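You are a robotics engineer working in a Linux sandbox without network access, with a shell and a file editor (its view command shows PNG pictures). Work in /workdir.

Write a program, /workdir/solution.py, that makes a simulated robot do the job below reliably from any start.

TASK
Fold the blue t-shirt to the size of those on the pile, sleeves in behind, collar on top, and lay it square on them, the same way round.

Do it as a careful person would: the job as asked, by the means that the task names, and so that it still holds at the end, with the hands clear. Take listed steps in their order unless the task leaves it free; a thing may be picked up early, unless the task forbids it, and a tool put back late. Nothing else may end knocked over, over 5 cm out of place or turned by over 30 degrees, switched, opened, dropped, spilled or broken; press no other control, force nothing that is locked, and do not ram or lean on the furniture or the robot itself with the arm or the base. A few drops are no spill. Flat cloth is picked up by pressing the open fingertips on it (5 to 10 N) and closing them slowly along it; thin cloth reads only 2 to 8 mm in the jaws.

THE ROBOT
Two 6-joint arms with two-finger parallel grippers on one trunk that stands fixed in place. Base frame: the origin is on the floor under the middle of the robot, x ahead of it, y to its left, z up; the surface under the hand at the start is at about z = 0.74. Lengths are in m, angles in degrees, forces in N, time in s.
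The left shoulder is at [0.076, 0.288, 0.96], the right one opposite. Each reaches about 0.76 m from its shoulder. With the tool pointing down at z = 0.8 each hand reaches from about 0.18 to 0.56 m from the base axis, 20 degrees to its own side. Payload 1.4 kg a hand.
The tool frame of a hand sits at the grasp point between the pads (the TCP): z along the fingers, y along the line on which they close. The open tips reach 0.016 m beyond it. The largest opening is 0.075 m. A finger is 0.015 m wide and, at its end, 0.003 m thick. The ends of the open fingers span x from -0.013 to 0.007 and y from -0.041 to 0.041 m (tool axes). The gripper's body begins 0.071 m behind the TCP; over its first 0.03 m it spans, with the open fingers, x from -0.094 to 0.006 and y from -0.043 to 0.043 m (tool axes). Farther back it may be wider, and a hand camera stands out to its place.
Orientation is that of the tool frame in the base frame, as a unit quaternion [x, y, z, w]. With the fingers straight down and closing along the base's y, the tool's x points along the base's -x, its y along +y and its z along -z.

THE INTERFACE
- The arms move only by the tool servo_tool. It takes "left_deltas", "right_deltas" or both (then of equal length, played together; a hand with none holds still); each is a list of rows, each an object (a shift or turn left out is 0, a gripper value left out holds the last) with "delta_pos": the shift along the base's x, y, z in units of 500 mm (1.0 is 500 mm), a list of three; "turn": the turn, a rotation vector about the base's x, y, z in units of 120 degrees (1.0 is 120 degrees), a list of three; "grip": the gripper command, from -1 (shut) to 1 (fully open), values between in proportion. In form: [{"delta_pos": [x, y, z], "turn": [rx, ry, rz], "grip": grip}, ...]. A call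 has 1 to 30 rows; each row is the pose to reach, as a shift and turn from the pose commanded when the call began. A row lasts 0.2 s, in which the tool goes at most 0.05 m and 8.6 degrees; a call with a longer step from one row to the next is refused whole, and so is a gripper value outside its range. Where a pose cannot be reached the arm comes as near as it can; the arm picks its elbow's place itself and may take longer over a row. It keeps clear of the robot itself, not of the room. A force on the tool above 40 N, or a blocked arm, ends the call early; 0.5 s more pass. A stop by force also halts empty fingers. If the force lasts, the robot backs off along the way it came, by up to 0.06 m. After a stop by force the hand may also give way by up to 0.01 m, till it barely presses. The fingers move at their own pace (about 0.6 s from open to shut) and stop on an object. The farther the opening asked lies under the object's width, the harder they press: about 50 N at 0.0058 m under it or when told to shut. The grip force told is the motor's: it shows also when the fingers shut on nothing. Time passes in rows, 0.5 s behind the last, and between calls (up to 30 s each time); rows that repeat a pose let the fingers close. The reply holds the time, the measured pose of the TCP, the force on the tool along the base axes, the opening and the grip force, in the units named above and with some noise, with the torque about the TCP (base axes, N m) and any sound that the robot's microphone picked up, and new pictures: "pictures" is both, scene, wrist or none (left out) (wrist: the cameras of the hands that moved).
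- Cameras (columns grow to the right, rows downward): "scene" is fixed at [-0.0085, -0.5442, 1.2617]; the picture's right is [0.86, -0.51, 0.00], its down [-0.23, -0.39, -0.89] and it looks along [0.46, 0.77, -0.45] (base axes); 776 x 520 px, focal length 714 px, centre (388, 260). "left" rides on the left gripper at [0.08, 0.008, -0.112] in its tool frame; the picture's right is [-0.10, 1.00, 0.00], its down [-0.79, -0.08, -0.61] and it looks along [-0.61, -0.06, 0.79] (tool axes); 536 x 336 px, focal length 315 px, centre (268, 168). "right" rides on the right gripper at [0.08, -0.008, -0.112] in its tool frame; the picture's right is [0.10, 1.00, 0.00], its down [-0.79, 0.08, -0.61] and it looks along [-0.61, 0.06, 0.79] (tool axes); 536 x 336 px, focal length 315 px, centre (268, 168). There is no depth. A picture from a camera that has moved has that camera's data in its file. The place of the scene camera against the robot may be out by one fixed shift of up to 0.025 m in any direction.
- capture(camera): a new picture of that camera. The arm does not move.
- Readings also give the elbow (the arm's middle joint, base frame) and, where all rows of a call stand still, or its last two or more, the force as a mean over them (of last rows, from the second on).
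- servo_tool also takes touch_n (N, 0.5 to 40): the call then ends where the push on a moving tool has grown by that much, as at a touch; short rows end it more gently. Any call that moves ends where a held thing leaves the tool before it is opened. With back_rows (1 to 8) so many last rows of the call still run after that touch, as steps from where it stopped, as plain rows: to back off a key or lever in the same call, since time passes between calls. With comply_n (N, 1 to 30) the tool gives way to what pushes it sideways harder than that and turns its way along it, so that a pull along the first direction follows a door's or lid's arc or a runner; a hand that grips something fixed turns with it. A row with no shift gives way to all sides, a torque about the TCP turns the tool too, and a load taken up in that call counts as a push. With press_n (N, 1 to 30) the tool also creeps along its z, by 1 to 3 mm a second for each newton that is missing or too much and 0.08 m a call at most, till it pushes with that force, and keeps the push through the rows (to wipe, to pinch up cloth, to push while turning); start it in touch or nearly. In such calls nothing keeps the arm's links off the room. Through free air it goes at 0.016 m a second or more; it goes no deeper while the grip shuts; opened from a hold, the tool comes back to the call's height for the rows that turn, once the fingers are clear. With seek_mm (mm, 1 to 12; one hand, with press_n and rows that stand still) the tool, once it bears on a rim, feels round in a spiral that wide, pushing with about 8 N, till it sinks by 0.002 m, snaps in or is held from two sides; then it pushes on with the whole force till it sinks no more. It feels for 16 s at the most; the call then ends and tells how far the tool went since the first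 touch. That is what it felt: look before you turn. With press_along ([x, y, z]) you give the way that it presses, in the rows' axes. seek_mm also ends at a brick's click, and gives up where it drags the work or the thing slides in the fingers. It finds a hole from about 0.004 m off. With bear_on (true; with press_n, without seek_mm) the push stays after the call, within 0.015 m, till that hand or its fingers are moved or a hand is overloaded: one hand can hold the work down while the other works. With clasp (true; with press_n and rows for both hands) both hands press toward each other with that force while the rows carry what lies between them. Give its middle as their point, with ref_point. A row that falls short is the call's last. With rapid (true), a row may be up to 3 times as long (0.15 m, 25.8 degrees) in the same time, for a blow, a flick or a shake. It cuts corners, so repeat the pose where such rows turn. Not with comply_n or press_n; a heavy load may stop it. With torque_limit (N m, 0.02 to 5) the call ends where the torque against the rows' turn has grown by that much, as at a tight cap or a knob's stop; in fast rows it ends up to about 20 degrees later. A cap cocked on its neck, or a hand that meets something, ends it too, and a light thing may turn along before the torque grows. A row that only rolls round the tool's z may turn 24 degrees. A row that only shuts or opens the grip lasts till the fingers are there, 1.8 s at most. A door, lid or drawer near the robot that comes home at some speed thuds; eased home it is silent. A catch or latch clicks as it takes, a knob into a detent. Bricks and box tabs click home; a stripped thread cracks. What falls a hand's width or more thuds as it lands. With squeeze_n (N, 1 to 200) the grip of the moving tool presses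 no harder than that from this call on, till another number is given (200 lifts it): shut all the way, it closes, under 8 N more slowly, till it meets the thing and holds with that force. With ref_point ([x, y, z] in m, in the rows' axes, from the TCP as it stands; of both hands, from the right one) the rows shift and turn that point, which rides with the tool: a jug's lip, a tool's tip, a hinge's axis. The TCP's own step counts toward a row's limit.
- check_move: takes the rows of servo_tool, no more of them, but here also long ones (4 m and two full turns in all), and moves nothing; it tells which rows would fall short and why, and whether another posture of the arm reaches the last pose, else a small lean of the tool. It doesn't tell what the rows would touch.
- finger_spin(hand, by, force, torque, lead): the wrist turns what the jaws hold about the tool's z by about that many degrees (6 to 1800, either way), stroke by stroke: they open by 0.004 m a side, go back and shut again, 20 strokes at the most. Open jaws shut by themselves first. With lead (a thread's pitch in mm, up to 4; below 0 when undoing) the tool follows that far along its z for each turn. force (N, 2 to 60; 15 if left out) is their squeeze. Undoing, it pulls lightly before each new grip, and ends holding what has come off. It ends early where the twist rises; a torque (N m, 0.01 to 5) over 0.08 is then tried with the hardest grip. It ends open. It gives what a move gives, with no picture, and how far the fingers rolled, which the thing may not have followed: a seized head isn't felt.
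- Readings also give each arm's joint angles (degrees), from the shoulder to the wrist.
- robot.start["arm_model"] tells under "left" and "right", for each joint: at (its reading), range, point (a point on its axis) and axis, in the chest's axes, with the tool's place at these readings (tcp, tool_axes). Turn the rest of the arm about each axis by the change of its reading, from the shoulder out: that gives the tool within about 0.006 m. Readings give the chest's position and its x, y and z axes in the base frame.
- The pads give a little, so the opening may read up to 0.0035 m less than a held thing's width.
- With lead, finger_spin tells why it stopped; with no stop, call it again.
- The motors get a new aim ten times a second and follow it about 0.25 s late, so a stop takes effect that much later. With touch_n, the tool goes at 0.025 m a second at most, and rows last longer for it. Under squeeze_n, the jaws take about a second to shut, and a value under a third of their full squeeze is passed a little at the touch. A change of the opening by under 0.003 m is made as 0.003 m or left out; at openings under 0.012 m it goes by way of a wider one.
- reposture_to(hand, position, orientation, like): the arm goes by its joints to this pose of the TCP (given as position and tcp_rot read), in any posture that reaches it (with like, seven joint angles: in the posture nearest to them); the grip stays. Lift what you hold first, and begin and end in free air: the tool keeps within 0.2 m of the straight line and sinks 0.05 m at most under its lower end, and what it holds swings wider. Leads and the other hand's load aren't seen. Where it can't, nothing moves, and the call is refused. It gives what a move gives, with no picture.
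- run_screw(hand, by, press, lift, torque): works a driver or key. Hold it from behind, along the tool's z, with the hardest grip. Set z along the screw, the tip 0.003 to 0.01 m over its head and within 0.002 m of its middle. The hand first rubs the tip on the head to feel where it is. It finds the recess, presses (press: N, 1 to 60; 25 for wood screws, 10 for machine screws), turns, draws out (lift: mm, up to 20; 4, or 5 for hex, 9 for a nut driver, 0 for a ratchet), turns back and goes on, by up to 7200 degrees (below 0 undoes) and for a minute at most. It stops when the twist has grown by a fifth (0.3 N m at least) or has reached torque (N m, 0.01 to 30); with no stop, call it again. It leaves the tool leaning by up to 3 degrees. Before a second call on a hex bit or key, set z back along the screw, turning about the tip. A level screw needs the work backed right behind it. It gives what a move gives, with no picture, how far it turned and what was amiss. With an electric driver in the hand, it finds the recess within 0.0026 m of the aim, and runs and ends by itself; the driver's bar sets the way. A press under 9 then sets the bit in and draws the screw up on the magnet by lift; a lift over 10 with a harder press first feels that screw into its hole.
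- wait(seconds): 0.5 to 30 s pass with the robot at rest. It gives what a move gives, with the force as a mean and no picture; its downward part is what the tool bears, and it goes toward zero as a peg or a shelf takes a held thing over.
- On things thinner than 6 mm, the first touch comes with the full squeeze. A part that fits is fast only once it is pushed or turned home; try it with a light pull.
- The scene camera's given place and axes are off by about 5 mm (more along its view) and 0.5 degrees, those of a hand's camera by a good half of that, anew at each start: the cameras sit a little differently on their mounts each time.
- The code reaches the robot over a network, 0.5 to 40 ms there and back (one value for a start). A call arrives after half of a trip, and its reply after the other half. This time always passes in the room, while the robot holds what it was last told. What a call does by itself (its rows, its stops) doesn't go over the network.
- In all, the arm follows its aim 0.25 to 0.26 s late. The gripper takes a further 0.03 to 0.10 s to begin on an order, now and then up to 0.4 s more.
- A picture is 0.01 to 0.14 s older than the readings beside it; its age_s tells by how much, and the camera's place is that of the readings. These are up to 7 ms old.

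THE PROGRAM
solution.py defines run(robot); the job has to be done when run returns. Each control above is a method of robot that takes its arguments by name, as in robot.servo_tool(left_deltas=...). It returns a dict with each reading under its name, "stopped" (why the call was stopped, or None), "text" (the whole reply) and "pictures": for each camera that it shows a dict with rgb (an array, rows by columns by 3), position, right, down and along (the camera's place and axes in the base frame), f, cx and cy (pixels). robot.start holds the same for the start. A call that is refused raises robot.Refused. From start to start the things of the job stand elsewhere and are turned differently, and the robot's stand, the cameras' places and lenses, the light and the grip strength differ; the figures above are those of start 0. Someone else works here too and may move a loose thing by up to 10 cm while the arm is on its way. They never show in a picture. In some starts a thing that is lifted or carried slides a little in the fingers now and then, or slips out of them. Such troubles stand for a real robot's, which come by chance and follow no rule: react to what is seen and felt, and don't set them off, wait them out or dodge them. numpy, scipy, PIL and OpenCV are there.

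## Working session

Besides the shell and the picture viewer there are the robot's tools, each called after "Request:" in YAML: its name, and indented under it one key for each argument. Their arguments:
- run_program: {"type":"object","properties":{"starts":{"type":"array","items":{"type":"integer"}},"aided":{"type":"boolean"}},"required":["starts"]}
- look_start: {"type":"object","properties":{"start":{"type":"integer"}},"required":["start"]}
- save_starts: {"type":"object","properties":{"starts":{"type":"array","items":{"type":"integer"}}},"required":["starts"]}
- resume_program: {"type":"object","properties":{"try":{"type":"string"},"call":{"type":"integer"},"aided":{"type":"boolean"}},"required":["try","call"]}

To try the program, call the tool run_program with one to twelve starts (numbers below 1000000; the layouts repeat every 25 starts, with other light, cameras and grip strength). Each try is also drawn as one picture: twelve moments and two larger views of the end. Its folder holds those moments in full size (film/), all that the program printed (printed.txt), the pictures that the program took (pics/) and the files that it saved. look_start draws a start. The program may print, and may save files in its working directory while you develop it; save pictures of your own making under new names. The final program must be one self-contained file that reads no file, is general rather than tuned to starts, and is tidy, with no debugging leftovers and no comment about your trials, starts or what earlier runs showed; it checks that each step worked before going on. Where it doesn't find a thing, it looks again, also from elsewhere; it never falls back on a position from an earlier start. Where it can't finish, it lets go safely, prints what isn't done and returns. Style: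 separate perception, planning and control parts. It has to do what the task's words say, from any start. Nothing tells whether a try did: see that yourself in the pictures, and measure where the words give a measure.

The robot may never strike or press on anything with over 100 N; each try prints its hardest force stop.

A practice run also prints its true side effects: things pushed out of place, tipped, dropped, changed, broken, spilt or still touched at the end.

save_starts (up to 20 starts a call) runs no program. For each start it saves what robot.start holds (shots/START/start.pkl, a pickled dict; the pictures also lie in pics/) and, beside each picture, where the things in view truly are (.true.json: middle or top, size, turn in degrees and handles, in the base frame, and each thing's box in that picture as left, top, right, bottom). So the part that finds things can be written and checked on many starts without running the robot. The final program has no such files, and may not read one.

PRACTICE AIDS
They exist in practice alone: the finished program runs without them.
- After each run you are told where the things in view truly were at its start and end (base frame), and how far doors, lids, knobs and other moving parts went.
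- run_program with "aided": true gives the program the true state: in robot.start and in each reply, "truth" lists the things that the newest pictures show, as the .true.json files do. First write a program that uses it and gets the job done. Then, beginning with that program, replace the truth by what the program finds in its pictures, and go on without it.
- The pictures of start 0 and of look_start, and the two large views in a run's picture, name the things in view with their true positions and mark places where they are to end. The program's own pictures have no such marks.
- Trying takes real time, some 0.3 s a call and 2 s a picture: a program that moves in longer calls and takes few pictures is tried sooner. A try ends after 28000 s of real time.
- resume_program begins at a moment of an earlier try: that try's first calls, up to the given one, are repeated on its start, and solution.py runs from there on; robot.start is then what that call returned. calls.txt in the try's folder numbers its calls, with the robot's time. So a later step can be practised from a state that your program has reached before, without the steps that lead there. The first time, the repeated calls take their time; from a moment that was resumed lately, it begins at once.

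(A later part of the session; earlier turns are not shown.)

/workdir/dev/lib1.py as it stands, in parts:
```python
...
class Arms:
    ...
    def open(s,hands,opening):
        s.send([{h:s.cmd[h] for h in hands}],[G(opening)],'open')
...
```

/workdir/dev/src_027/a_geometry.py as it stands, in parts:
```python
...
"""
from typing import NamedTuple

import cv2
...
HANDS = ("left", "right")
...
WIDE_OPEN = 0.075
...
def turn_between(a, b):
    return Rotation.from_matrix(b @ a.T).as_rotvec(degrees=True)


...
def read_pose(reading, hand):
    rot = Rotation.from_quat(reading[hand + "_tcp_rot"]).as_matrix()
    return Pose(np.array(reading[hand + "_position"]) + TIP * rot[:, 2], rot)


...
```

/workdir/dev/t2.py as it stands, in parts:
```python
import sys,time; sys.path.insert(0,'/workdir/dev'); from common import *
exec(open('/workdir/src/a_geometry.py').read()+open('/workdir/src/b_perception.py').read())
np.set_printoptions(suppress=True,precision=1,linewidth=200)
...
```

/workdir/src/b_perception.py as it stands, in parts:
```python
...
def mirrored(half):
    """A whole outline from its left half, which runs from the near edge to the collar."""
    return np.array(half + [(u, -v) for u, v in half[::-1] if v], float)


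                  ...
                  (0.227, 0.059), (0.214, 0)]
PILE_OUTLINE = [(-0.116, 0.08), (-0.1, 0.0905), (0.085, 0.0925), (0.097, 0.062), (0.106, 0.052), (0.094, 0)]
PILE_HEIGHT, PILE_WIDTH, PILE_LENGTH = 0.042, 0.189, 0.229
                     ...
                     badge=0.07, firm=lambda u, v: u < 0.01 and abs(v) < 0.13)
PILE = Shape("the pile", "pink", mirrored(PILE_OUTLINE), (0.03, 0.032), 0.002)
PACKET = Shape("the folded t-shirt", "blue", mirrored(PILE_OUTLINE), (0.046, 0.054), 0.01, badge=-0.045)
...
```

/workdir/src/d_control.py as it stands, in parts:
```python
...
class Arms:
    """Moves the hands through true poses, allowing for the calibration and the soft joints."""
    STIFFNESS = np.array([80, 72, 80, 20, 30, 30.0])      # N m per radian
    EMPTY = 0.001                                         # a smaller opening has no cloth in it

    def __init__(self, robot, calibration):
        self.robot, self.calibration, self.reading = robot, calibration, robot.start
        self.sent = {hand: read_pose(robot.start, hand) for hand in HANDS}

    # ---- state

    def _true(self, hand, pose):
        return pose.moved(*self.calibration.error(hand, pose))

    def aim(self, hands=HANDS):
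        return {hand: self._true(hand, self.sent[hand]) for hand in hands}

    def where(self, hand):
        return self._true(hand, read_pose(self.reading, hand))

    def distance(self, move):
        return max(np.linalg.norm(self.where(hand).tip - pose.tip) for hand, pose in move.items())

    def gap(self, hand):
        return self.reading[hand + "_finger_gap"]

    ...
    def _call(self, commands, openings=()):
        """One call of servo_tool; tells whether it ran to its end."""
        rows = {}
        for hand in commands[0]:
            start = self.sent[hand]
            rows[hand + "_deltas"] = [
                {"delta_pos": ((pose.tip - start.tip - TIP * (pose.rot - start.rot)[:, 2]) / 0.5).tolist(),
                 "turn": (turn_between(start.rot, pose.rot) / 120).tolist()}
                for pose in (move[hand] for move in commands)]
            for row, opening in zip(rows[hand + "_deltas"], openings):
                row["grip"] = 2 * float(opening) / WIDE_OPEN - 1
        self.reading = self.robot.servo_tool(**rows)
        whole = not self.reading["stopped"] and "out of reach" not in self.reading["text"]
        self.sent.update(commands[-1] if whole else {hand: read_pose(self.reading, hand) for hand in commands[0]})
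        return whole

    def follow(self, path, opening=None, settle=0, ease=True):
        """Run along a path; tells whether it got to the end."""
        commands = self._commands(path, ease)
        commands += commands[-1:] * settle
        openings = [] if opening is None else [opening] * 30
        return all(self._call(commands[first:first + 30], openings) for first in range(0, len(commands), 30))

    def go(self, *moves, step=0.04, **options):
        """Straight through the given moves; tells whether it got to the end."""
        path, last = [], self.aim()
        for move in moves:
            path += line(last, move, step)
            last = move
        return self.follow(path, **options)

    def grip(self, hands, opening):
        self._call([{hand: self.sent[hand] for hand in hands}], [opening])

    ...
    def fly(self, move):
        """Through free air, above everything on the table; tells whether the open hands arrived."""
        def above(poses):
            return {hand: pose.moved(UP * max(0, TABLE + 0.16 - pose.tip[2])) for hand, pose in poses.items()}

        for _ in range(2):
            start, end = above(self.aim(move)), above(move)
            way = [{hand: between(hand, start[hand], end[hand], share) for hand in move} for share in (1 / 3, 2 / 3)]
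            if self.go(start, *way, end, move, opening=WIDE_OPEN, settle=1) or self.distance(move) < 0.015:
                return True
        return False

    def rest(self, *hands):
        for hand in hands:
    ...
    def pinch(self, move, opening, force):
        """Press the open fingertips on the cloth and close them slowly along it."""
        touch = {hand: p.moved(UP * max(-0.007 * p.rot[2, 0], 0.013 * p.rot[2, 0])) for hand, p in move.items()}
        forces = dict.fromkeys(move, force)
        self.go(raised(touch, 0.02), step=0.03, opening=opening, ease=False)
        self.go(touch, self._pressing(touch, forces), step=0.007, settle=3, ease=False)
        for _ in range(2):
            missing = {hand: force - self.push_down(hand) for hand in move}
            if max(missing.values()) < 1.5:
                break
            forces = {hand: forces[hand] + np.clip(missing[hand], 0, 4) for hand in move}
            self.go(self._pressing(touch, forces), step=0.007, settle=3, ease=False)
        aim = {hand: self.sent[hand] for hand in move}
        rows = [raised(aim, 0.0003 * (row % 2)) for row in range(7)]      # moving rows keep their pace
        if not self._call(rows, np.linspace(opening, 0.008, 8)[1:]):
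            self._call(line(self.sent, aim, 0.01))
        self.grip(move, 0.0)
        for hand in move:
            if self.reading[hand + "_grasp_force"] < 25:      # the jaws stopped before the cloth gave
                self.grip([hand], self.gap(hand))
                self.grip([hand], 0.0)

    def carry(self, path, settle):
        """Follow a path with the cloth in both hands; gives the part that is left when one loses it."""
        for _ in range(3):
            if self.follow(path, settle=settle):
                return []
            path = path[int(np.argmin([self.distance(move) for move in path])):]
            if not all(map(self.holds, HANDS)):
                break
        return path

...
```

```bash
cd /workdir; cat src/e_job.py src/y_vars.py src/z_hook.py; cat dev/fin.py; ls runs | tail -20
```

```text
# ======================================================================================
# Job
# ======================================================================================

class Job:
    LOOKOUTS = [(0.38, -0.42), (0.42, 0.0), (0.4, -0.22), (0.42, 0.2)]
    GLANCES = [(0, 0), (-0.05, -0.04), (0.04, 0.05)]
    TRIES = 3

    def __init__(self, robot):
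        self.calibration = Calibration()
        self.arms = Arms(robot, self.calibration)
        self.first_views = [View(robot.start, hand) for hand in HANDS]
        self.home = self.pile = None        # where the pile belongs, and where it is

    # ---- looking

    def overhead(self, xy):
        hand, other = HANDS if xy[1] > 0.15 else HANDS[::-1]
        self.arms.rest(other)
        self.arms.fly({hand: viewpoint(hand, xy)})
        return self.arms.view(hand)

    def find(self, shape, near=None, wide=True):
        """Look for a shape from overhead: round where it should be, then all over the table."""
        places = [near.world((shape.middle, 0)) + glance for glance in self.GLANCES] if near else []
        for xy in places + (self.LOOKOUTS if wide else []):
            views = [self.overhead(xy)]
            frame = locate(shape, views, self.calibration, near, adjust=shape is FLAT_SHIRT)
            glimpse = not frame and search(shape, views, self.calibration, near)
            if glimpse and np.linalg.norm(glimpse.world((shape.middle, 0)) - xy) > 0.05:
                views = [self.overhead(glimpse.world((shape.middle, 0)))]
                frame = locate(shape, views, self.calibration, glimpse, adjust=shape is FLAT_SHIRT)
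            if frame:
                return frame
        return None

    def need(self, shape, near=None):
        frame = self.find(shape, near)
        if frame is None:
            raise Unfinished(f"{shape.name} was not found")
        return frame

    def approach(self, shape, frame, hover, adjust=False):
        """Bring hands to their hover over a thing, following it till they see it where they expect it."""
        for _ in range(self.TRIES + 1):
            move = hover(frame)
            if not self.arms.fly(move):
                raise Unfinished(f"the way to {shape.name} is blocked")
            seen = locate(shape, [self.arms.view(hand) for hand in move], self.calibration, frame, adjust)
            if seen and seen.distance(frame) < 0.03:
                return seen
            frame = seen or self.need(shape, frame)
        raise Unfinished(f"{shape.name} could not be seen clearly from close by")

    # ---- handling the cloth

    def take(self, move, opening, wanted):
        """Pinch the cloth with both hands; one that catches too few layers tries again, pressing harder."""
        todo = dict(move)
        self.arms.pinch(todo, opening, 7)
        for force in (8, 9):
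            todo = {hand: move[hand] for hand in todo if self.arms.gap(hand) < wanted[hand]}
            if todo:
                self.arms.grip(todo, 0.02)
                self.arms.go(raised(todo, 0.03), step=0.015)
                self.arms.pinch(todo, opening, force)
        return all(map(self.arms.holds, HANDS))

    def fold(self, grip, opening, wanted, carry, lay):
        """Take the cloth, hang it up and lay it down; if it is lost on the way up, put it back."""
        left = self.arms.carry(carry, settle=4) if self.take(grip.move(), opening, wanted) else carry
        if left:
            self.arms.follow(carry[:len(carry) - len(left) + 1][::-1])
            self.arms.let_go()
            return False
        left = self.arms.carry(lay, settle=1)
        if left and not self.arms.follow(left):
            raise Unfinished("the t-shirt could not be laid down")
        return True

    # ---- steps

    def meet_shirt(self, shirt, *levels):
        """Come down over the flat shirt; its known outline calibrates both arms on the way."""
        for height, span in levels:
            def hover(frame):
                return half_fold_grip(frame)._replace(height=height, span=span).move()

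            shirt = self.approach(FLAT_SHIRT, shirt, hover, adjust=True)
        return shirt

    def fold_in_half(self, shirt):
        """Fold the hem half behind the collar half; gives the frame of the half-folded shirt."""
        place = half_fold_place(self.pile)
        for _ in range(self.TRIES):
            shirt = self.meet_shirt(shirt, (0.15, 0.34), (0.05, 2 * HALF_FOLD_GRIP))
            grip = half_fold_grip(shirt)
            if self.fold(grip, 0.06, dict.fromkeys(HANDS, 0.0024), *half_fold_paths(grip, place)):
                self.arms.release(-place.axes[0], 0, 0.05)
                return self.need(HALVED_SHIRT, place.shifted(-RELEASE_DRAG))
            shirt = self.need(FLAT_SHIRT, shirt)
        raise Unfinished("the t-shirt would not stay in the fingers")

    def fetch_pile(self, halved):
        """Slide the pile to where both hands reach it, and measure it there with each."""
        self.arms.rest("left")
        for attempt in range(self.TRIES):
            way = np.sign(self.pile.local(pile_station(self.pile, halved).xy)[1])
            self.pile = self.approach(PILE, self.pile, lambda frame: pusher(frame, way, -0.06, 0.15))
            if attempt == 0:
                self.home = self.pile
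            station = pile_station(self.pile, halved)
            if self.arms.push(self.pile, station):
                self.pile = station
            self.pile = self.approach(PILE, self.pile, lambda frame: pile_hover("right", frame))
            if abs(self.pile.local(station.xy)[1]) < 0.03:
                return
        raise Unfinished("the pile could not be slid within reach of both hands")

    def measure_pile(self):
        """Look at the pile with each hand from where it will lay, so that both agree on its place."""
        for _ in range(self.TRIES):
            views = []
            for hand, other in (("right", "left"), ("left", "right")):
                self.arms.rest(other)
                self.arms.fly(pile_hover(hand, self.pile))
                views.append(self.arms.view(hand))
            seen = locate(PILE, views, self.calibration, self.pile, adjust=True)
            if seen and seen.distance(self.pile) < 0.04:
                self.pile = seen
                return
            self.pile = seen or self.need(PILE, self.pile)
        raise Unfinished("the pile could not be seen clearly from close by")

    def meet_halved_shirt(self, halved):
        """Hover over the half-folded shirt: the right hand finds the fold, the left hand the collar."""
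        collar = halved.shifted(COLLAR_ON_HALVED)
        for height in (0.07, 0.07, 0.11, 0.07):
            hover = side_fold_grip(halved.shifted(-0.025), collar.shifted(-0.025))._replace(height=height).move()
            if self.arms.distance({"left": hover["left"]}) > 0.15:
                self.arms.rest("right")
                self.arms.fly(raised({"left": hover["left"]}, 0.16 - height))
            if not self.arms.fly(hover):
                raise Unfinished("the way to the half-folded t-shirt is blocked")
            seen = locate(HALVED_SHIRT, [self.arms.view("right")], self.calibration, halved)
            neck = seen and find_collar([self.arms.view("left")], self.calibration, seen.shifted(COLLAR_ON_HALVED),
                                        HALVED_SHIRT.heights[1])
            if neck and seen.distance(halved) < 0.035:
                return side_fold_grip(seen, neck)
            halved = seen or self.need(HALVED_SHIRT, halved)
            collar = halved.shifted(COLLAR_ON_HALVED)
        raise Unfinished("the collar of the half-folded t-shirt was not found")

    def fold_onto_pile(self, halved):
        """Fold both sides behind the front, laying the shirt on the pile as it folds."""
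        for _ in range(self.TRIES):
            self.measure_pile()
            grip = self.meet_halved_shirt(halved)
            if self.fold(grip, 0.065, {"left": 0.0036, "right": 0.0026}, *side_fold_paths(grip, self.pile)):
                self.arms.release(self.pile.axes[1], PILE_HEIGHT + 0.003, 0.06)
                return
            halved = self.need(HALVED_SHIRT, halved)
        raise Unfinished("the half-folded t-shirt would not stay in the fingers")

    def faults(self):
        """What is wrong with the folded shirt on the pile."""
        views = [self.overhead(self.pile.xy + glance) for glance in self.GLANCES[:2]]
        collar = find_collar(views[:1], self.calibration, self.pile.shifted(COLLAR_ON_PACKET), PACKET.heights[1])
        edges = overhang(views, self.calibration, self.pile)
        faults = []
        if collar is None or abs(self.pile.local(collar.xy)[1]) > 0.025:
            faults.append("the collar does not show in the middle on top")
        if np.abs(edges).max() > 0.025 or np.abs(edges[::2] + edges[1::2]).max() > 0.025:
            faults.append("the folded t-shirt does not match the pile's edges")
        return faults

    def return_pile(self):
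        """Slide the pile back to where it stood."""
        for _ in range(self.TRIES):
            sideways = self.pile.local(self.home.xy)[1]
            if abs(sideways) < 0.025:
                break
            self.arms.rest("left")
            goal = self.pile.shifted(0, sideways)._replace(x=self.home.x, angle=self.home.angle)
            if self.arms.fly(pusher(self.pile, np.sign(sideways), 0.04, 0.12)) and self.arms.push(self.pile, goal):
                self.pile = goal
            self.pile = self.find(PACKET, self.pile, wide=False) or self.need(PILE, self.pile)
        if np.linalg.norm(self.pile.xy - self.home.xy) > 0.045:
            raise Unfinished("the pile is not back in its place")

    def fold_shirt(self):
        shirt = locate(FLAT_SHIRT, self.first_views, Calibration(), adjust=True) or self.need(FLAT_SHIRT)
        shirt = self.meet_shirt(shirt, (0.24, 0.42))
        self.pile = self.need(PILE)
        halved = self.fold_in_half(shirt)
        self.fetch_pile(halved)
        self.fold_onto_pile(halved)
        return self.faults()


def run(robot):
    job, undone = Job(robot), []
    try:
        undone += job.fold_shirt()
    except (Unfinished, robot.Refused) as reason:
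        undone.append(f"the t-shirt is not folded on the pile: {reason}")
        job.arms.let_go()
    try:
        if job.home:
            job.return_pile()
    except (Unfinished, robot.Refused) as reason:
        undone.append(str(reason))
    job.arms.rest("right", "left")
    print("Not done: " + "; ".join(undone) if undone else "Done: the t-shirt lies folded on the pile.")
VARS={}


# ---- development hook
import os, sys, time, pickle, traceback
np.set_printoptions(suppress=True, linewidth=200, precision=1)
def log(*a):
    with open('log.txt', 'a') as f: print(*a, file=f)
TRUTH = {}; REC = []; T0 = time.time()
def note(reading):
    for o in reading.get('truth') or []:
        for k in ('blue', 'pink', 'cream'):
            if k in o['name']: TRUTH[k] = o
_call = Arms._call
def call(s, commands, openings=()):
    ok = _call(s, commands, openings); L = s.reading; s.n = getattr(s, 'n', 0) + 1
    names = [f.name for f in traceback.extract_stack()[:-1] if f.name not in ('follow', 'go', '<module>', 'run', '<genexpr>', '<listcomp>', '_run_code', '_run_module_as_main')][-3:]
    t = '#%d t=%.0f %s' % (s.n, L['time_s'], '.'.join(names))
    for h in commands[0]:
        p = read_pose(L, h); t += ' | %s %s e%s Fz %.1f gap %.4f %.0fN' % (h[0], (s.where(h).tip * 1000 - (0, 0, 740)).round(), ((p.tip - s.sent[h].tip) * 1000).round(), s.push_down(h), s.gap(h), L[h + '_grasp_force'])
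    log(' '.join(t.split()))
    for l in L['text'].split('\n'):
        if not l.startswith(('left_', 'right_', 'chest', 'time_s', 'left joints allow', 'right joints allow', 'pictures', 'stops so')): log('  >>', l)
    return ok
Arms._call = call
_view = Arms.view
def view(s, hand):
    L = s.robot.capture(camera=hand); note(L); L = {**s.reading, 'pictures': L['pictures']}; v = View(L, hand); v.index = len(REC)
    REC.append(dict(hand=hand, reading=L, mean=s.calibration.mean.copy(), cov=s.calibration.covariance.copy(), truth=dict(TRUTH), by=[f.name for f in traceback.extract_stack()[-5:-1]])); return v
Arms.view = view
_fit = fit; FITS = []
def fit(*a):
    g = _fit(*a); FITS.append(g); return g
_locate = locate
def locate(shape, views, calibration, near=None, adjust=False):
    FITS.clear(); f = _locate(shape, views, calibration, near, adjust); t = ''
    if not FITS: log('LOC', shape.name, [getattr(v, 'index', -1) for v in views], 'NOTHING'); return f
    g = max(FITS, key=lambda s: s.support)
    if shape is FLAT_SHIRT and 'blue' in TRUTH:
        c = np.array(TRUTH['blue']['own_corners'])[:, :2]; hem = (c[0] + c[1]) / 2; T = Frame(*hem, bearing(TRUTH['blue']['neck'][:2] - hem))
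        t = 'err %s %.1f' % (T.local(g.frame.world((.22, 0))) * 1000 - (220, 0), g.frame.angle - T.angle)
    if shape in (PILE, PACKET) and 'pink' in TRUTH: t = 'err %s %.1f' % ((g.frame.xy - TRUTH['pink']['centre'][:2]) * 1000, g.frame.angle - TRUTH['pink']['yaw'] - 90)
    if shape is HALVED_SHIRT and 'blue' in TRUTH: t = 'neck %s' % (g.frame.local(TRUTH['blue']['neck'][:2]) * 1000)
    log('LOC', shape.name, [getattr(v, 'index', -1) for v in views], 'ok' if f else 'NONE', '(%.3f %.3f %.1f)' % g.frame, 'sup %.2f spread %.1f' % (g.support, g.spread * 1000), t)
    if adjust and f: log('   cal', calibration.mean[:6], calibration.mean[9:12] * 1000, calibration.mean[12:18], calibration.mean[21:] * 1000)
    return f
_collar = find_collar
def find_collar(views, calibration, near, height):
    c = _collar(views, calibration, near, height)
    log('COL', [v.index for v in views], *([near.local(c.xy) * 1000, c.angle - near.angle] if c else ['NONE']), *(['neck', c.local(TRUTH['blue']['neck'][:2]) * 1000] if c and 'blue' in TRUTH else [])); return c
_overhang = overhang
def overhang(views, calibration, pile):
    o = _overhang(views, calibration, pile); log('OVER', [v.index for v in views], o * 1000, 'pile', '(%.4f %.4f %.1f)' % pile); return o
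_run = run
def run(robot):
    st = int(os.getcwd().split('start')[-1].split('_')[0]); note(robot.start)
    if st in VARS: log('VAR', VARS[st])
    for k, x in VARS.get(st, {}).items():
        if k in LAY: LAY[k] = x
        else: globals()[k] = x
    try: _run(robot)
    except Exception: log(traceback.format_exc()); print('EXC')
    pickle.dump(REC, open('rec.pkl', 'wb')); log('wall %.0f' % (time.time() - T0))
"""fin.py RUN idx,idx starts... : top-down view of the packet in the pile's true frame + numbers from the truth"""
import sys; sys.path.insert(0,'/workdir/dev'); from rec import *
import re
run=sys.argv[1]; which=sys.argv[2]; ims=[]; N=360; size=0.36; res=size/N
for st in sys.argv[3:]:
    R=recs(run,st)
    L=open(f'/workdir/runs/{run}_start{st}/log.txt').read(); m=re.findall(r'OVER \[(\d+), (\d+)\]',L)
    if not m: print(st,'no packet'); continue
    for i in [int(m[-1][int(k)]) for k in which.split(',')]:
        r=R[i]; P=true_pile(r); v=View(r['reading'],r['hand'])
        U,V=np.meshgrid(np.linspace(size/2,-size/2,N),np.linspace(size/2,-size/2,N),indexing='ij')
        W=P.world(np.dstack([U,V])); px=v.project(np.dstack([W,np.full((N,N),0.79)]),r['mean'][Calibration.part(r['hand'])]).astype('f4')-.5
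        im=np.ascontiguousarray(cv2.remap(np.ascontiguousarray(r['reading']['pictures'][r['hand']]['rgb']),px[...,0],px[...,1],cv2.INTER_LINEAR)[...,::-1])
        q=lambda uv:(int((size/2-uv[1])/res),int((size/2-uv[0])/res))
        cv2.rectangle(im,q((.1145,.0945)),q((-.1145,-.0945)),(255,255,255),1)
        b=r['truth']['blue']; C=P.local(np.array(b['corners'])[:,:2])
        cv2.polylines(im,[np.array([q(c) for c in C])],True,(0,0,255),1); cv2.circle(im,q(P.local(b['neck'][:2])),4,(0,255,255),-1)
        for c in b['own_corners']: cv2.circle(im,q(P.local(c[:2])),3,(0,255,0),-1)
        cv2.putText(im,f'{st} {i} {r["hand"][0]}',(3,14),0,.5,(0,255,255),1); ims.append(im)
    print(st,'corners',(C*1000).round().tolist(),'neck',(P.local(b['neck'][:2])*1000).round(),'top',b['top_z'],'zc',[c[2] for c in b['corners']],'own z',[c[2] for c in b['own_corners']])
cv2.imwrite('/workdir/v/a.png',tile(ims,min(len(ims),4)))
023_start7
026_start1011
026_start1012
026_start1034
026_start13
026_start14
026_start15
026_start4
026_start53
027_start1012
027_start1034
027_start13
027_start15
027_start4
027_start53
028_start1012
028_start53
029_start1012
029_start53
030_start53
```

```bash
cd /workdir; cat runs/030_start53/printed.txt | cut -c1-400 | head -60; grep -h "out of reach" runs/02[6-9]*/log.txt | cut -c1-300 | head -20; cat runs/029_start1012/log.txt | cut -c1-220
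```

```text
start t=0.0 None [0.324 0.222 0.952] [ 0.321 -0.089  0.952] []
out and back t=1.3 None [0.46  0.222 0.952] [ 0.321 -0.09   0.962] ['left hand out of reach, approached as far as the arm can: row 4 (row 4: joint 4 at its end (1 is at the shoulder); short by 0.02 m and 0.0 degrees)']
still t=2.3 None [0.464 0.222 0.954] [ 0.32  -0.09   0.963] []
out t=3.0 None [0.464 0.222 0.953] [ 0.32  -0.09   0.963] ['left hand out of reach, approached as far as the arm can: row 1 (row 1: joint 4 at its end (1 is at the shoulder); short by 0.037 m and 0.0 degrees)']
back .08 t=4.1 None [0.386 0.223 0.942] [ 0.32  -0.09   0.963] []
back .2 t=5.8 None [0.19  0.222 0.951] [ 0.32  -0.09   0.963] []
meet and back t=9.4 None [0.187 0.07  0.95 ] [ 0.322 -0.09   0.911] []
still t=10.3 None [0.187 0.07  0.95 ] [ 0.322 -0.09   0.911] []
meet t=11.6 None [ 0.185 -0.022  0.955] [ 0.324 -0.098  0.91 ] ['left hand out of reach, approached as far as the arm can: row 4 (row 4: the arm would meet the other arm; short by 0.006 m and 0.0 degrees)']
back .1 t=13.0 None [0.188 0.057 0.949] [ 0.322 -0.093  0.91 ] []
  >> left hand out of reach, approached as far as the arm can: row 4 (row 4: the arm would meet the other arm; short by 0.019 m and 3.0 degrees)
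  >> left hand out of reach, approached as far as the arm can: row 2 (row 2: the arm would meet the other arm; short by 0.009 m and 2.0 degrees)
  >> left hand out of reach, approached as far as the arm can: row 6 (row 6: the arm would meet the robot's body; short by 0.007 m and 0.0 degrees)
  >> left hand out of reach, approached as far as the arm can: row 7 (row 7: the arm would meet the other arm; short by 0.034 m and 6.0 degrees)
  >> left hand out of reach, approached as far as the arm can: row 2 (row 2: the arm would meet the other arm; short by 0.007 m and 1.0 degrees)
  >> right hand out of reach, approached as far as the arm can: row 2 (row 2: the arm would meet the other arm; short by 0.009 m and 6.0 degrees)
  >> left hand out of reach, approached as far as the arm can: row 1 (row 1: the arm would meet the other arm; short by 0.012 m and 1.0 degrees)
  >> left hand out of reach, approached as far as the arm can: row 11 (row 11: the arm would meet the other arm; short by 0.015 m and 0.0 degrees)
  >> right hand out of reach, approached as far as the arm can: row 5 (row 5: the arm would meet the other arm; short by 0.007 m and 5.0 degrees)
  >> left hand out of reach, approached as far as the arm can: row 1 (row 1: the arm can't take that pose from this posture; short by 0.0 m and 4.0 degrees)
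LOC the blue t-shirt [-1, -1] ok (0.189 -0.072 4.6) sup 0.98 spread 1.1 err [ 2.  -3.6] -0.0
   cal [ 0.3  1.7 -1.8  3.6  1.4 -2. ] [-0.2  1.3  0.3] [ 0.3 -0.5 -0.7  1.7 -1.7 -1.5] [ 0.2 -1.2 -1.1]
#1 t=4 meet_shirt.approach.fly | l [389. 154. 241.] e[-0. -0. 1.] Fz -2.0 gap 0.0749 0N | r [ 423. -264. 239.] e[ 0. 1. -1.] Fz 2.3 gap 0.0749 0N
LOC the blue t-shirt [0, 1] ok (0.186 -0.072 5.2) sup 0.98 spread 0.8 err [-1.2 -0.6] 0.6
   cal [ 0.6  2.2 -1.6  2.8  0.9 -1.9] [1.3 0.3 0.8] [-0.   0.4 -1.   1.5 -1.1 -2.3] [ 1.1  0.1 -0.6]
#2 t=8 overhead.rest.fly | l [271. 319. 240.] e[ 1. -1. -0.] Fz 0.7 gap 0.0749 0N
#3 t=11 find.overhead.fly | r [ 377. -428. 211.] e[1. 2. 2.] Fz 1.7 gap 0.0749 0N
LOC the pile [2] ok (0.327 -0.439 0.3) sup 0.84 spread 1.9 err [ 0.  -3.9] -0.7
#4 t=15 meet_shirt.approach.fly | l [387. 119. 152.] e[-0. 2. 2.] Fz 0.3 gap 0.0749 0N | r [ 418. -223. 150.] e[ 0. -2. -0.] Fz 0.7 gap 0.0749 0N
LOC the blue t-shirt [3, 4] ok (0.181 -0.071 5.0) sup 0.97 spread 0.8 err [-5.6 -0.4] 0.4
   cal [ 0.8  1.7 -0.7  2.6  0.9 -1.6] [1.2 0.3 0.1] [-0.1 -0.5  0.1  1.3 -1.2 -2. ] [ 1.   0.1 -0.9]
#5 t=17 meet_shirt.approach.fly | l [388. 90. 54.] e[ 2. -0. 4.] Fz 1.8 gap 0.0749 0N | r [ 413. -196. 53.] e[ 2. -1. 3.] Fz 0.5 gap 0.0749 0N
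LOC the blue t-shirt [5, 6] ok (0.180 -0.070 5.0) sup 0.97 spread 1.5 err [-6.3  0.6] 0.4
   cal [ 0.9  1.6 -1.   2.7  0.9 -1.5] [1.2 0.5 0.6] [ 0.1 -0.6  0.3  1.2 -1.2 -1.9] [ 1.   0.2 -1. ]
#6 t=19 fold.take.pinch | l [386. 92. 24.] e[1. 1. 3.] Fz 0.8 gap 0.0602 0N | r [ 412. -195. 24.] e[ 2. -1. 3.] Fz 0.2 gap 0.0602 0N
#7 t=21 fold.take.pinch | l [384. 92. -2.] e[11. -7. 14.] Fz 5.8 gap 0.0602 0N | r [ 412. -194. 4.] e[16. 4. 18.] Fz 9.8 gap 0.0602 0N
#8 t=25 fold.take.pinch | l [385. 93. -2.] e[12. -7. 14.] Fz 5.8 gap 0.0083 0N | r [ 411. -195. 4.] e[15. 3. 18.] Fz 9.5 gap 0.0077 3N
#9 t=26 take.pinch.grip | l [385. 93. -2.] e[12. -7. 14.] Fz 5.7 gap 0.0038 41N | r [ 411. -195. 4.] e[15. 3. 18.] Fz 9.8 gap 0.0038 49N
#10 t=32 fold_in_half.fold.carry | l [443. 212. 239.] e[-1. -3. -0.] Fz -2.2 gap 0.0038 41N | r [663. 23. 236.] e[-4. -4. -4.] Fz -1.9 gap 0.0035 48N
#11 t=35 fold_in_half.fold.carry | l [311. 54. 25.] e[ 2. -0. 3.] Fz 1.2 gap 0.0038 40N | r [ 533. -130. 26.] e[1. 4. 4.] Fz 0.1 gap 0.0035 48N
#12 t=36 fold_in_half.release.grip | l [310. 54. 24.] e[2. 0. 2.] Fz 0.5 gap 0.0198 0N | r [ 533. -131. 25.] e[1. 3. 3.] Fz 0.3 gap 0.0205 0N
#13 t=38 fold_shirt.fold_in_half.release | l [276. 16. 9.] e[-0. 0. 0.] Fz 1.6 gap 0.0198 0N | r [ 501. -171. 8.] e[ 1. 2. -1.] Fz -1.1 gap 0.0205 0N
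#14 t=40 fold_shirt.fold_in_half.release | l [277. 17. 165.] e[-0. 2. -4.] Fz -3.1 gap 0.0198 0N | r [ 497. -172. 163.] e[-2. 0. -6.] Fz -2.9 gap 0.0205 0N
#15 t=42 overhead.rest.fly | l [270. 321. 239.] e[ 0. 1. -1.] Fz -1.0 gap 0.0749 0N
#16 t=46 find.overhead.fly | r [441. -14. 215.] e[-1. -0. 1.] Fz -2.1 gap 0.0749 0N
LOC the half-folded t-shirt [7] ok (0.405 -0.058 46.9) sup 1.00 spread 5.8 neck [219.6  -0.4]
#17 t=52 fetch_pile.approach.fly | r [ 344. -425. 166.] e[0. 1. 0.] Fz -1.8 gap 0.0749 0N
#18 t=54 fetch_pile.approach.fly | r [ 331. -478. 153.] e[-0. -0. 3.] Fz 0.7 gap 0.0749 0N
LOC the pile [8] ok (0.325 -0.440 1.9) sup 0.72 spread 3.4 err [-2.2 -4.9] 0.9
#19 t=56 fold_shirt.fetch_pile.push | r [ 335. -564. 32.] e[ 2. -1. 2.] Fz 1.6 gap 0.0749 0N
#20 t=57 fold_shirt.fetch_pile.push | r [ 334. -564. 14.] e[ 2. -1. 3.] Fz 1.2 gap 0.0749 0N
#21 t=61 fold_shirt.fetch_pile.push | r [ 324. -281. 9.] e[ 1. -4. -2.] Fz -0.7 gap 0.0749 0N
#22 t=62 fold_shirt.fetch_pile.push | r [ 321. -303. 158.] e[-3. -2. -3.] Fz -3.8 gap 0.0749 0N
#23 t=66 fetch_pile.approach.fly | r [ 231. -160. 143.] e[1. 1. 3.] Fz 0.7 gap 0.0749 0N
LOC the pile [9] ok (0.317 -0.181 1.8) sup 0.59 spread 2.2 err [-1.8  0.1] -1.2
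#24 t=68 fold_onto_pile.measure_pile.fly | r [ 232. -162. 143.] e[-0. 2. 3.] Fz 0.9 gap 0.0749 0N
#25 t=71 measure_pile.rest.fly | r [ 270. -319. 239.] e[-0. 1. -1.] Fz -2.3 gap 0.0749 0N
#26 t=75 fold_onto_pile.measure_pile.fly | l [ 358. -159. 143.] e[1. 0. 3.] Fz -1.8 gap 0.0749 0N
LOC the pile [10, 11] ok (0.320 -0.183 3.0) sup 0.74 spread 1.7 err [ 1.  -2.3] -0.0
   cal [ 1.4  2.1 -1.5  3.1  0.9 -0.4] [0.2 1.1 0.2] [ 0.4 -0.3 -0.3  1.4 -1.5 -1.2] [ 1.5 -0.1 -1.1]
#27 t=78 fold_onto_pile.meet_halved_shirt.fly | l [441. 111. 158.] e[-1. -1. -2.] Fz 0.8 gap 0.0749 0N
#28 t=82 fold_onto_pile.meet_halved_shirt.fly | l [443. 111. 74.] e[ 1. -1. 4.] Fz 1.6 gap 0.0749 0N | r [336. 1. 73.] e[-0. 1. 3.] Fz -0.3 gap 0.0749 0N
LOC the half-folded t-shirt [12] ok (0.407 -0.054 48.0) sup 0.96 spread 5.7 neck [215.6  -6.5]
COL [13] [2. 7.] -6.0 neck [ 33.8 -10. ]
#29 t=83 fold.take.pinch | l [454. 139. 27.] e[ 1. -3. 4.] Fz -0.9 gap 0.0650 0N | r [352. 20. 28.] e[-2. -1. 2.] Fz 1.9 gap 0.0650 0N
#30 t=86 fold.take.pinch | l [448. 142. -3.] e[ 8. -6. 14.] Fz 4.1 gap 0.0650 0N | r [354. 22. 10.] e[18. 20. 28.] Fz 11.7 gap 0.0650 0N
#31 t=87 fold.take.pinch | l [448. 141. -5.] e[13. -9. 20.] Fz 7.7 gap 0.0650 0N | r [354. 22. 10.] e[18. 20. 29.] Fz 11.2 gap 0.0650 0N
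#32 t=91 fold.take.pinch | l [448. 140. -5.] e[13. -9. 20.] Fz 6.6 gap 0.0074 8N | r [356. 24. 10.] e[20. 22. 29.] Fz 8.7 gap 0.0080 11N
#33 t=97 take.pinch.grip | l [448. 141. -5.] e[13. -9. 20.] Fz 7.1 gap 0.0074 8N | r [356. 24. 10.] e[20. 22. 29.] Fz 9.6 gap 0.0080 10N
#34 t=98 take.pinch.grip | l [448. 140. -2.] e[0. 0. 0.] Fz 1.1 gap 0.0074 6N
  >> left hand out of reach, approached as far as the arm can: row 1 (row 1: the arm can't take that pose from this posture; short by 0.0 m and 4.0 degrees)
#35 t=103 take.pinch.grip | l [448. 140. -2.] e[0. 0. 0.] Fz 1.2 gap 0.0074 6N
#36 t=104 take.pinch.grip | r [357. 25. 10.] e[21. 22. 29.] Fz 8.9 gap 0.0080 9N
#37 t=110 take.pinch.grip | r [357. 25. 10.] e[21. 22. 29.] Fz 9.1 gap 0.0077 9N
#38 t=116 fold_onto_pile.fold.carry | l [ 390. -144. 351.] e[-18. 10. -21.] Fz -0.8 gap 0.0051 59N | r [ 254. -160. 401.] e[ 5. 1. -1.] Fz 1.2 gap 0.0077 8N
#39 t=122 fold_onto_pile.fold.carry | l [ 382. -127. 52.] e[-14. -3. -16.] Fz 1.7 gap 0.0051 60N | r [ 236. -132. 69.] e[ 1. -0. 1.] Fz 1.4 gap 0.0077 8N
#40 t=123 fold_onto_pile.release.grip | l [ 382. -120. 48.] e[-14. 4. -20.] Fz 0.3 gap 0.0202 0N | r [ 236. -131. 69.] e[0. 0. 1.] Fz 0.3 gap 0.0195 0N
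#41 t=125 fold_shirt.fold_onto_pile.release | l [376. -56. 28.] e[-16. 7. -26.] Fz -1.8 gap 0.0202 0N | r [233. -77. 54.] e[ 0. -5. -0.] Fz 0.9 gap 0.0195 0N
#42 t=126 fold_shirt.fold_onto_pile.release | l [378. -54. 186.] e[-15. 10. -28.] Fz -0.1 gap 0.0202 0N | r [234. -73. 211.] e[ 1. -2. -3.] Fz -3.6 gap 0.0195 0N
#43 t=130 overhead.rest.fly | l [259. 327. 218.] e[-11. 7. -22.] Fz 0.9 gap 0.0746 0N
#44 t=135 faults.overhead.fly | r [ 323. -192. 210.] e[-1. 1. 0.] Fz 1.1 gap 0.0749 0N
#45 t=137 faults.overhead.fly | r [ 275. -233. 210.] e[ 2. -0. 0.] Fz 0.1 gap 0.0749 0N
COL [14] [ 4. 39.] -18.0 neck [34.9 -2.3]
OVER [14, 15] [-12.5  23.5  10.5   1.5] pile (0.3200 -0.1833 3.0)
#46 t=139 return_pile.fly | r [319. -45. 123.] e[ 2. -1. 3.] Fz 1.3 gap 0.0749 0N
#47 t=141 return_pile.push | r [318. -45. 34.] e[2. 0. 4.] Fz 1.9 gap 0.0749 0N
#48 t=142 return_pile.push | r [318. -45. 15.] e[ 2. -0. 4.] Fz 0.0 gap 0.0749 0N
#49 t=146 return_pile.push | r [ 328. -335. 9.] e[ 2. 6. -2.] Fz -2.6 gap 0.0749 0N
#50 t=148 return_pile.push | r [ 322. -314. 157.] e[-2. 2. -4.] Fz -2.0 gap 0.0749 0N
#51 t=150 find.overhead.fly | r [ 315. -447. 209.] e[ 0. 2. -0.] Fz -0.8 gap 0.0749 0N
LOC the folded t-shirt [16] NONE (0.313 -0.446 3.4) sup 0.40 spread 10.5 err [-12.7 -12.4] 1.4
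#52 t=152 find.overhead.fly | r [ 264. -487. 210.] e[1. 1. 0.] Fz 0.1 gap 0.0749 0N
LOC the folded t-shirt [17] NONE (0.317 -0.421 -1.4) sup 0.26 spread 24.8 err [-9.3 13.4] -3.4
#53 t=154 find.overhead.fly | r [ 355. -399. 209.] e[-2. 0. -0.] Fz -1.1 gap 0.0749 0N
LOC the folded t-shirt [18] NONE (0.322 -0.420 -3.8) sup 0.40 spread 9.6 err [-4.3 14.1] -5.8
#54 t=156 find.overhead.fly | r [ 311. -429. 209.] e[-0. 0. -1.] Fz 0.3 gap 0.0749 0N
LOC the folded t-shirt [19] NONE (0.319 -0.422 -4.3) sup 0.37 spread 14.1 err [-7.3 12.4] -6.3
#55 t=158 find.overhead.fly | r [ 314. -448. 210.] e[-1. 1. 0.] Fz -1.1 gap 0.0749 0N
LOC the pile [20] NONE (0.308 -0.452 4.6) sup 0.46 spread 2.7 err [-18.4 -18.4] 2.6
#56 t=160 find.overhead.fly | r [ 264. -487. 209.] e[ 1. 0. -1.] Fz 0.9 gap 0.0749 0N
LOC the pile [21] NONE (0.310 -0.449 6.9) sup 0.35 spread 7.3 err [-15.8 -15.2] 4.9
#57 t=163 find.overhead.fly | r [ 355. -400. 209.] e[-2. -0. -0.] Fz -1.2 gap 0.0749 0N
LOC the pile [22] NONE (0.310 -0.444 -6.4) sup 0.36 spread 3.6 err [-16.3  -9.7] -8.4
#58 t=165 find.overhead.fly | r [ 375. -428. 209.] e[-1. 2. -1.] Fz -0.9 gap 0.0749 0N
LOC the pile [23] NONE (0.307 -0.451 -6.5) sup 0.28 spread 3.4 err [-19.  -16.6] -8.5
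#59 t=168 find.overhead.fly | r [399. -32. 212.] e[-1. -1. 0.] Fz -1.7 gap 0.0749 0N
LOC the pile [24] NONE (0.325 -0.439 1.9) sup 0.00 spread 63.4 err [-1.2 -5.5] -0.1
#60 t=171 find.overhead.fly | r [ 403. -229. 208.] e[ 0. 1. -1.] Fz -0.1 gap 0.0749 0N
LOC the pile [25] NONE (0.310 -0.417 -5.8) sup 0.59 spread 3.0 err [-15.5  16.8] -7.8
#61 t=176 overhead.rest.fly | r [ 271. -321. 241.] e[ 1. -1. 0.] Fz 2.1 gap 0.0749 0N
#62 t=180 find.overhead.fly | l [409. 220. 187.] e[-14. 9. -23.] Fz -1.1 gap 0.0746 0N
LOC the pile [26] NONE (0.325 -0.439 1.9) sup 0.00 spread 63.4 err [-1.2 -5.5] -0.1
#63 t=185 rest.fly | l [259. 329. 217.] e[-11. 9. -23.] Fz 0.8 gap 0.0746 0N
wall 483
```

```bash
cd /workdir; cp -r src dev/src_029; python - <<'E'
import re
def sub(path, a, b):
    s=open(path).read(); assert s.count(a)==1,(path,a,s.count(a)); open(path,'w').write(s.replace(a,b))
sub('src/a_geometry.py','from typing import NamedTuple\n','import re\nfrom typing import NamedTuple\n')
d='src/d_control.py'
sub(d,'''    EMPTY = 0.001                                         # a smaller opening has no cloth in it
''','''    EMPTY = 0.001                                         # a smaller opening has no cloth in it
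    SHORT_ROW = re.compile(r"(\\w+) hand out of reach.*?row (\\d+).*?short by ([\\d.]+) m")
''')
sub(d,'''        whole = not self.reading["stopped"] and "out of reach" not in self.reading["text"]
        self.sent.update(commands[-1] if whole else {hand: read_pose(self.reading, hand) for hand in commands[0]})
        return whole
''','''        short = self.SHORT_ROW.findall(self.reading["text"])      # such a row is the call's last
        done = min([int(row) for _, row, _ in short] + [len(commands)])
        astray = list(commands[0]) if self.reading["stopped"] else [hand for hand, _, by in short if float(by) > 0.003]
        self.sent.update({**commands[done - 1], **{hand: read_pose(self.reading, hand) for hand in astray}})
        return not astray and (done == len(commands) or self._call(commands[done:], openings[done:]))

    def _resync(self, hands):
        """In free air a hand stands where it was sent; where it doesn't, the robot has changed its aim."""
        for hand in hands:
            pose, sent = read_pose(self.reading, hand), self.sent[hand]
            if np.linalg.norm(pose.tip - sent.tip) > 0.012 or np.linalg.norm(turn_between(pose.rot, sent.rot)) > 4:
                self.sent[hand] = pose
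''')
sub(d,'''            if self.go(start, *way, end, move, opening=WIDE_OPEN, settle=1) or self.distance(move) < 0.015:
                return True
''','''            self.go(start, *way, end, move, opening=WIDE_OPEN, settle=1)
            self._resync(move)
            if self.distance(move) < 0.015:
                return True
''')
sub(d,'''        for hand in move:
            if self.reading[hand + "_grasp_force"] < 25:      # the jaws stopped before the cloth gave
                self.grip([hand], self.gap(hand))
                self.grip([hand], 0.0)
''','')
sub(d,'''            if self.follow(path, settle=settle):
                return []
''','''            arrived = self.follow(path, settle=settle)
            self._resync(HANDS)
            if arrived:
                return []
''')
b='src/b_perception.py'
sub(b,'''PILE_OUTLINE = [(-0.116, 0.08), (-0.1, 0.0905), (0.085, 0.0925), (0.097, 0.062), (0.106, 0.052), (0.094, 0)]''',
'''PILE_OUTLINE = [(-0.114, 0.065), (-0.104, 0.0876), (0.085, 0.0917), (0.095, 0.0646), (0.108, 0.051), (0.096, 0)]''')
sub(b,'''mirrored(PILE_OUTLINE), (0.03, 0.032), 0.002)''','''mirrored(PILE_OUTLINE), (0.02, 0.033), 0.002)''')
z='src/z_hook.py'
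sub(z,'''t += ' | %s %s e%s Fz %.1f gap %.4f %.0fN' % (h[0], (s.where(h).tip * 1000 - (0, 0, 740)).round(), ((p.tip - s.sent[h].tip) * 1000).round(),''',
'''t += ' | %s %s e%s %.1fd Fz %.1f gap %.4f %.0fN' % (h[0], (s.where(h).tip * 1000 - (0, 0, 740)).round(), ((p.tip - s.sent[h].tip) * 1000).round(), np.linalg.norm(turn_between(p.rot, s.sent[h].rot)),''')
E
cat dev/rec.py dev/q4.py; cat dev/fake.py
```

```text
import sys,os; sys.path.insert(0,'/workdir/dev'); from common import *
exec(''.join(open('/workdir/src/'+f).read() for f in sorted(os.listdir('/workdir/src')) if f[0] in 'abc'))
np.set_printoptions(suppress=True,precision=1,linewidth=200)
def recs(run,st): return pickle.load(open(f'/workdir/runs/{run}_start{st}/rec.pkl','rb'))
def calib(r):
    c=Calibration(); c.mean=r['mean'].copy(); c.covariance=r['cov'].copy(); return c
def true_pile(r): o=r['truth']['pink']; return Frame(*o['centre'][:2],o['yaw']+90)
def true_shirt(r): o,n=shirt_frame(r['truth']['blue']); return Frame(*o,bearing(n))
def overlay(r,shape,frame,mean=None,w=390,tag=''):
    v=View(r['reading'],r['hand']); im=r['reading']['pictures'][r['hand']]['rgb'][...,::-1].copy(); mean=r['mean'] if mean is None else mean
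    if shape is not None:
        for q in v.project(shape.silhouette(frame,v.eye)[0],mean[Calibration.part(r['hand'])]): cv2.circle(im,tuple(np.clip(q,-9999,9999).astype(int).tolist()),2,(0,0,255),-1)
    im=cv2.resize(im[::-1,::-1],(w,w*336//536),interpolation=cv2.INTER_AREA); cv2.putText(im,tag+' '+r['hand'][0],(3,14),0,.5,(0,255,255),1); return im
import sys,re; sys.path.insert(0,'/workdir/dev'); from rec import *
ims=[]
for a in sys.argv[1:]:
    run,st,i=a.split(':'); r=recs(run,st)[int(i)]; v=View(r['reading'],r['hand']); c=calib(r); g=fit(PILE,true_pile(r),[v],c,False)
    e=c.mean[c.part(v.hand)]; P,Q=PILE.silhouette(g.frame,v.eye); p=v.project(P,e); al=v.project(Q,e)-p; n=al[:,::-1]*(1,-1)/np.linalg.norm(al,axis=1,keepdims=True)
    ins,f,off=v.edges('pink',p,n,14); im=np.ascontiguousarray(r['reading']['pictures'][r['hand']]['rgb'][...,::-1]); im=cv2.resize(im,None,fx=1.45,fy=1.45)
    for a_,b,ok,s in zip(p,p+n*off[:,None],f,ins):
        if s: cv2.circle(im,tuple((a_*1.45).astype(int).tolist()),2,(0,0,255),-1)
        if ok: cv2.circle(im,tuple((b*1.45).astype(int).tolist()),2,(255,0,0),-1)
    im=np.ascontiguousarray(im[::-1,::-1]); cv2.putText(im,f'{a} {g.support:.2f}',(3,14),0,.5,(0,255,255),1); ims.append(im)
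cv2.imwrite('v/a.png',tile(ims,2))
"""dry run of the job with a kinematic stand-in for the robot: checks row limits and reach"""
import sys,os; sys.path.insert(0,'/workdir/dev'); sys.path.insert(0,'/workdir'); from common import *
import lib1
src=''.join(open('/workdir/src/'+f).read() for f in sorted(os.listdir('/workdir/src')) if f[0] in 'abcde'); exec(src)
class Fake:
    class Refused(Exception): pass
    def __init__(s,i):
        s.start,s.t=load(i); s.L=dict(s.start); s.L['text']=''; s.L['stopped']=None; s.n=0; s.i=i; s.lim={}
        for h in HANDS:
            for o in json.load(open(f'/workdir/shots/{i}/pics/000_{h}.true.json'))['things']: s.t[o['name']]=o
    def servo_tool(s,**a):
        import traceback; tag='.'.join([f.name for f in traceback.extract_stack()[:-1] if f.name not in('follow','go','_call','<module>','<genexpr>','<listcomp>')][-3:])
        s.n+=1; s.L=dict(s.L); T={}
        for h in HANDS:
            p0=np.array(s.L[h+'_position']); r0=Rotation.from_quat(s.L[h+'_tcp_rot']).as_matrix(); p,r=p0,r0
            rows=a.get(h+'_deltas',[]); assert len(rows)<=30; T[h]=[]
            for row in rows:
                q,rq=p0+np.array(row['delta_pos'])*.5,turn(np.array(row['turn'])*120)@r0
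                assert np.linalg.norm(q-p)<=.05 and np.linalg.norm(turn_between(r,rq))<=8.6,(tag,q-p); p,r=q,rq
                Q,D,_,_=lib1.chain(h,p+TIP*r[:,2],r); cam=p+r@(.08,0,-.112)
                if D>.513 or abs(Q[3])>88 or abs(Q[5])>116 or abs(Q[4])>85 or (cam[0]<.17 and cam[2]<.9): s.lim[(s.n,tag,h)]=(Q.round(),round(D,3),cam.round(2))
                if 'grip' in row: s.L[h+'_finger_gap']=max(.005,(row['grip']+1)/2*.075)
            s.L[h+'_position']=p.tolist(); s.L[h+'_tcp_rot']=Rotation.from_matrix(r).as_quat().tolist(); s.L[h+'_wrist_force']=[0,0,8]; s.L[h+'_grasp_force']=50
        return s.L
    def capture(s,camera): return s.L
for i in map(int,sys.argv[1:]):
    R=Fake(i); o,n=shirt_frame(R.t['blue t-shirt']); P=Frame(*R.t['folded pink t-shirt']['centre'][:2],1)
    def locate(shape,views,cal,near=None,adjust=False): return Frame(*o,bearing(n)) if shape is FLAT_SHIRT else near or P
    search=lambda *a:P; Arms.view=lambda s,h:None; find_collar=lambda v,c,near,h:near; overhang=lambda *a:np.zeros(4)
    run(R); H=half_fold_place(P); print(i,R.n,'calls',np.round(P,3),np.round(H,3),np.round(pile_station(P,H.shifted(-.025)),3))
    for k,v in R.lim.items(): print('   ',k,*v)
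```

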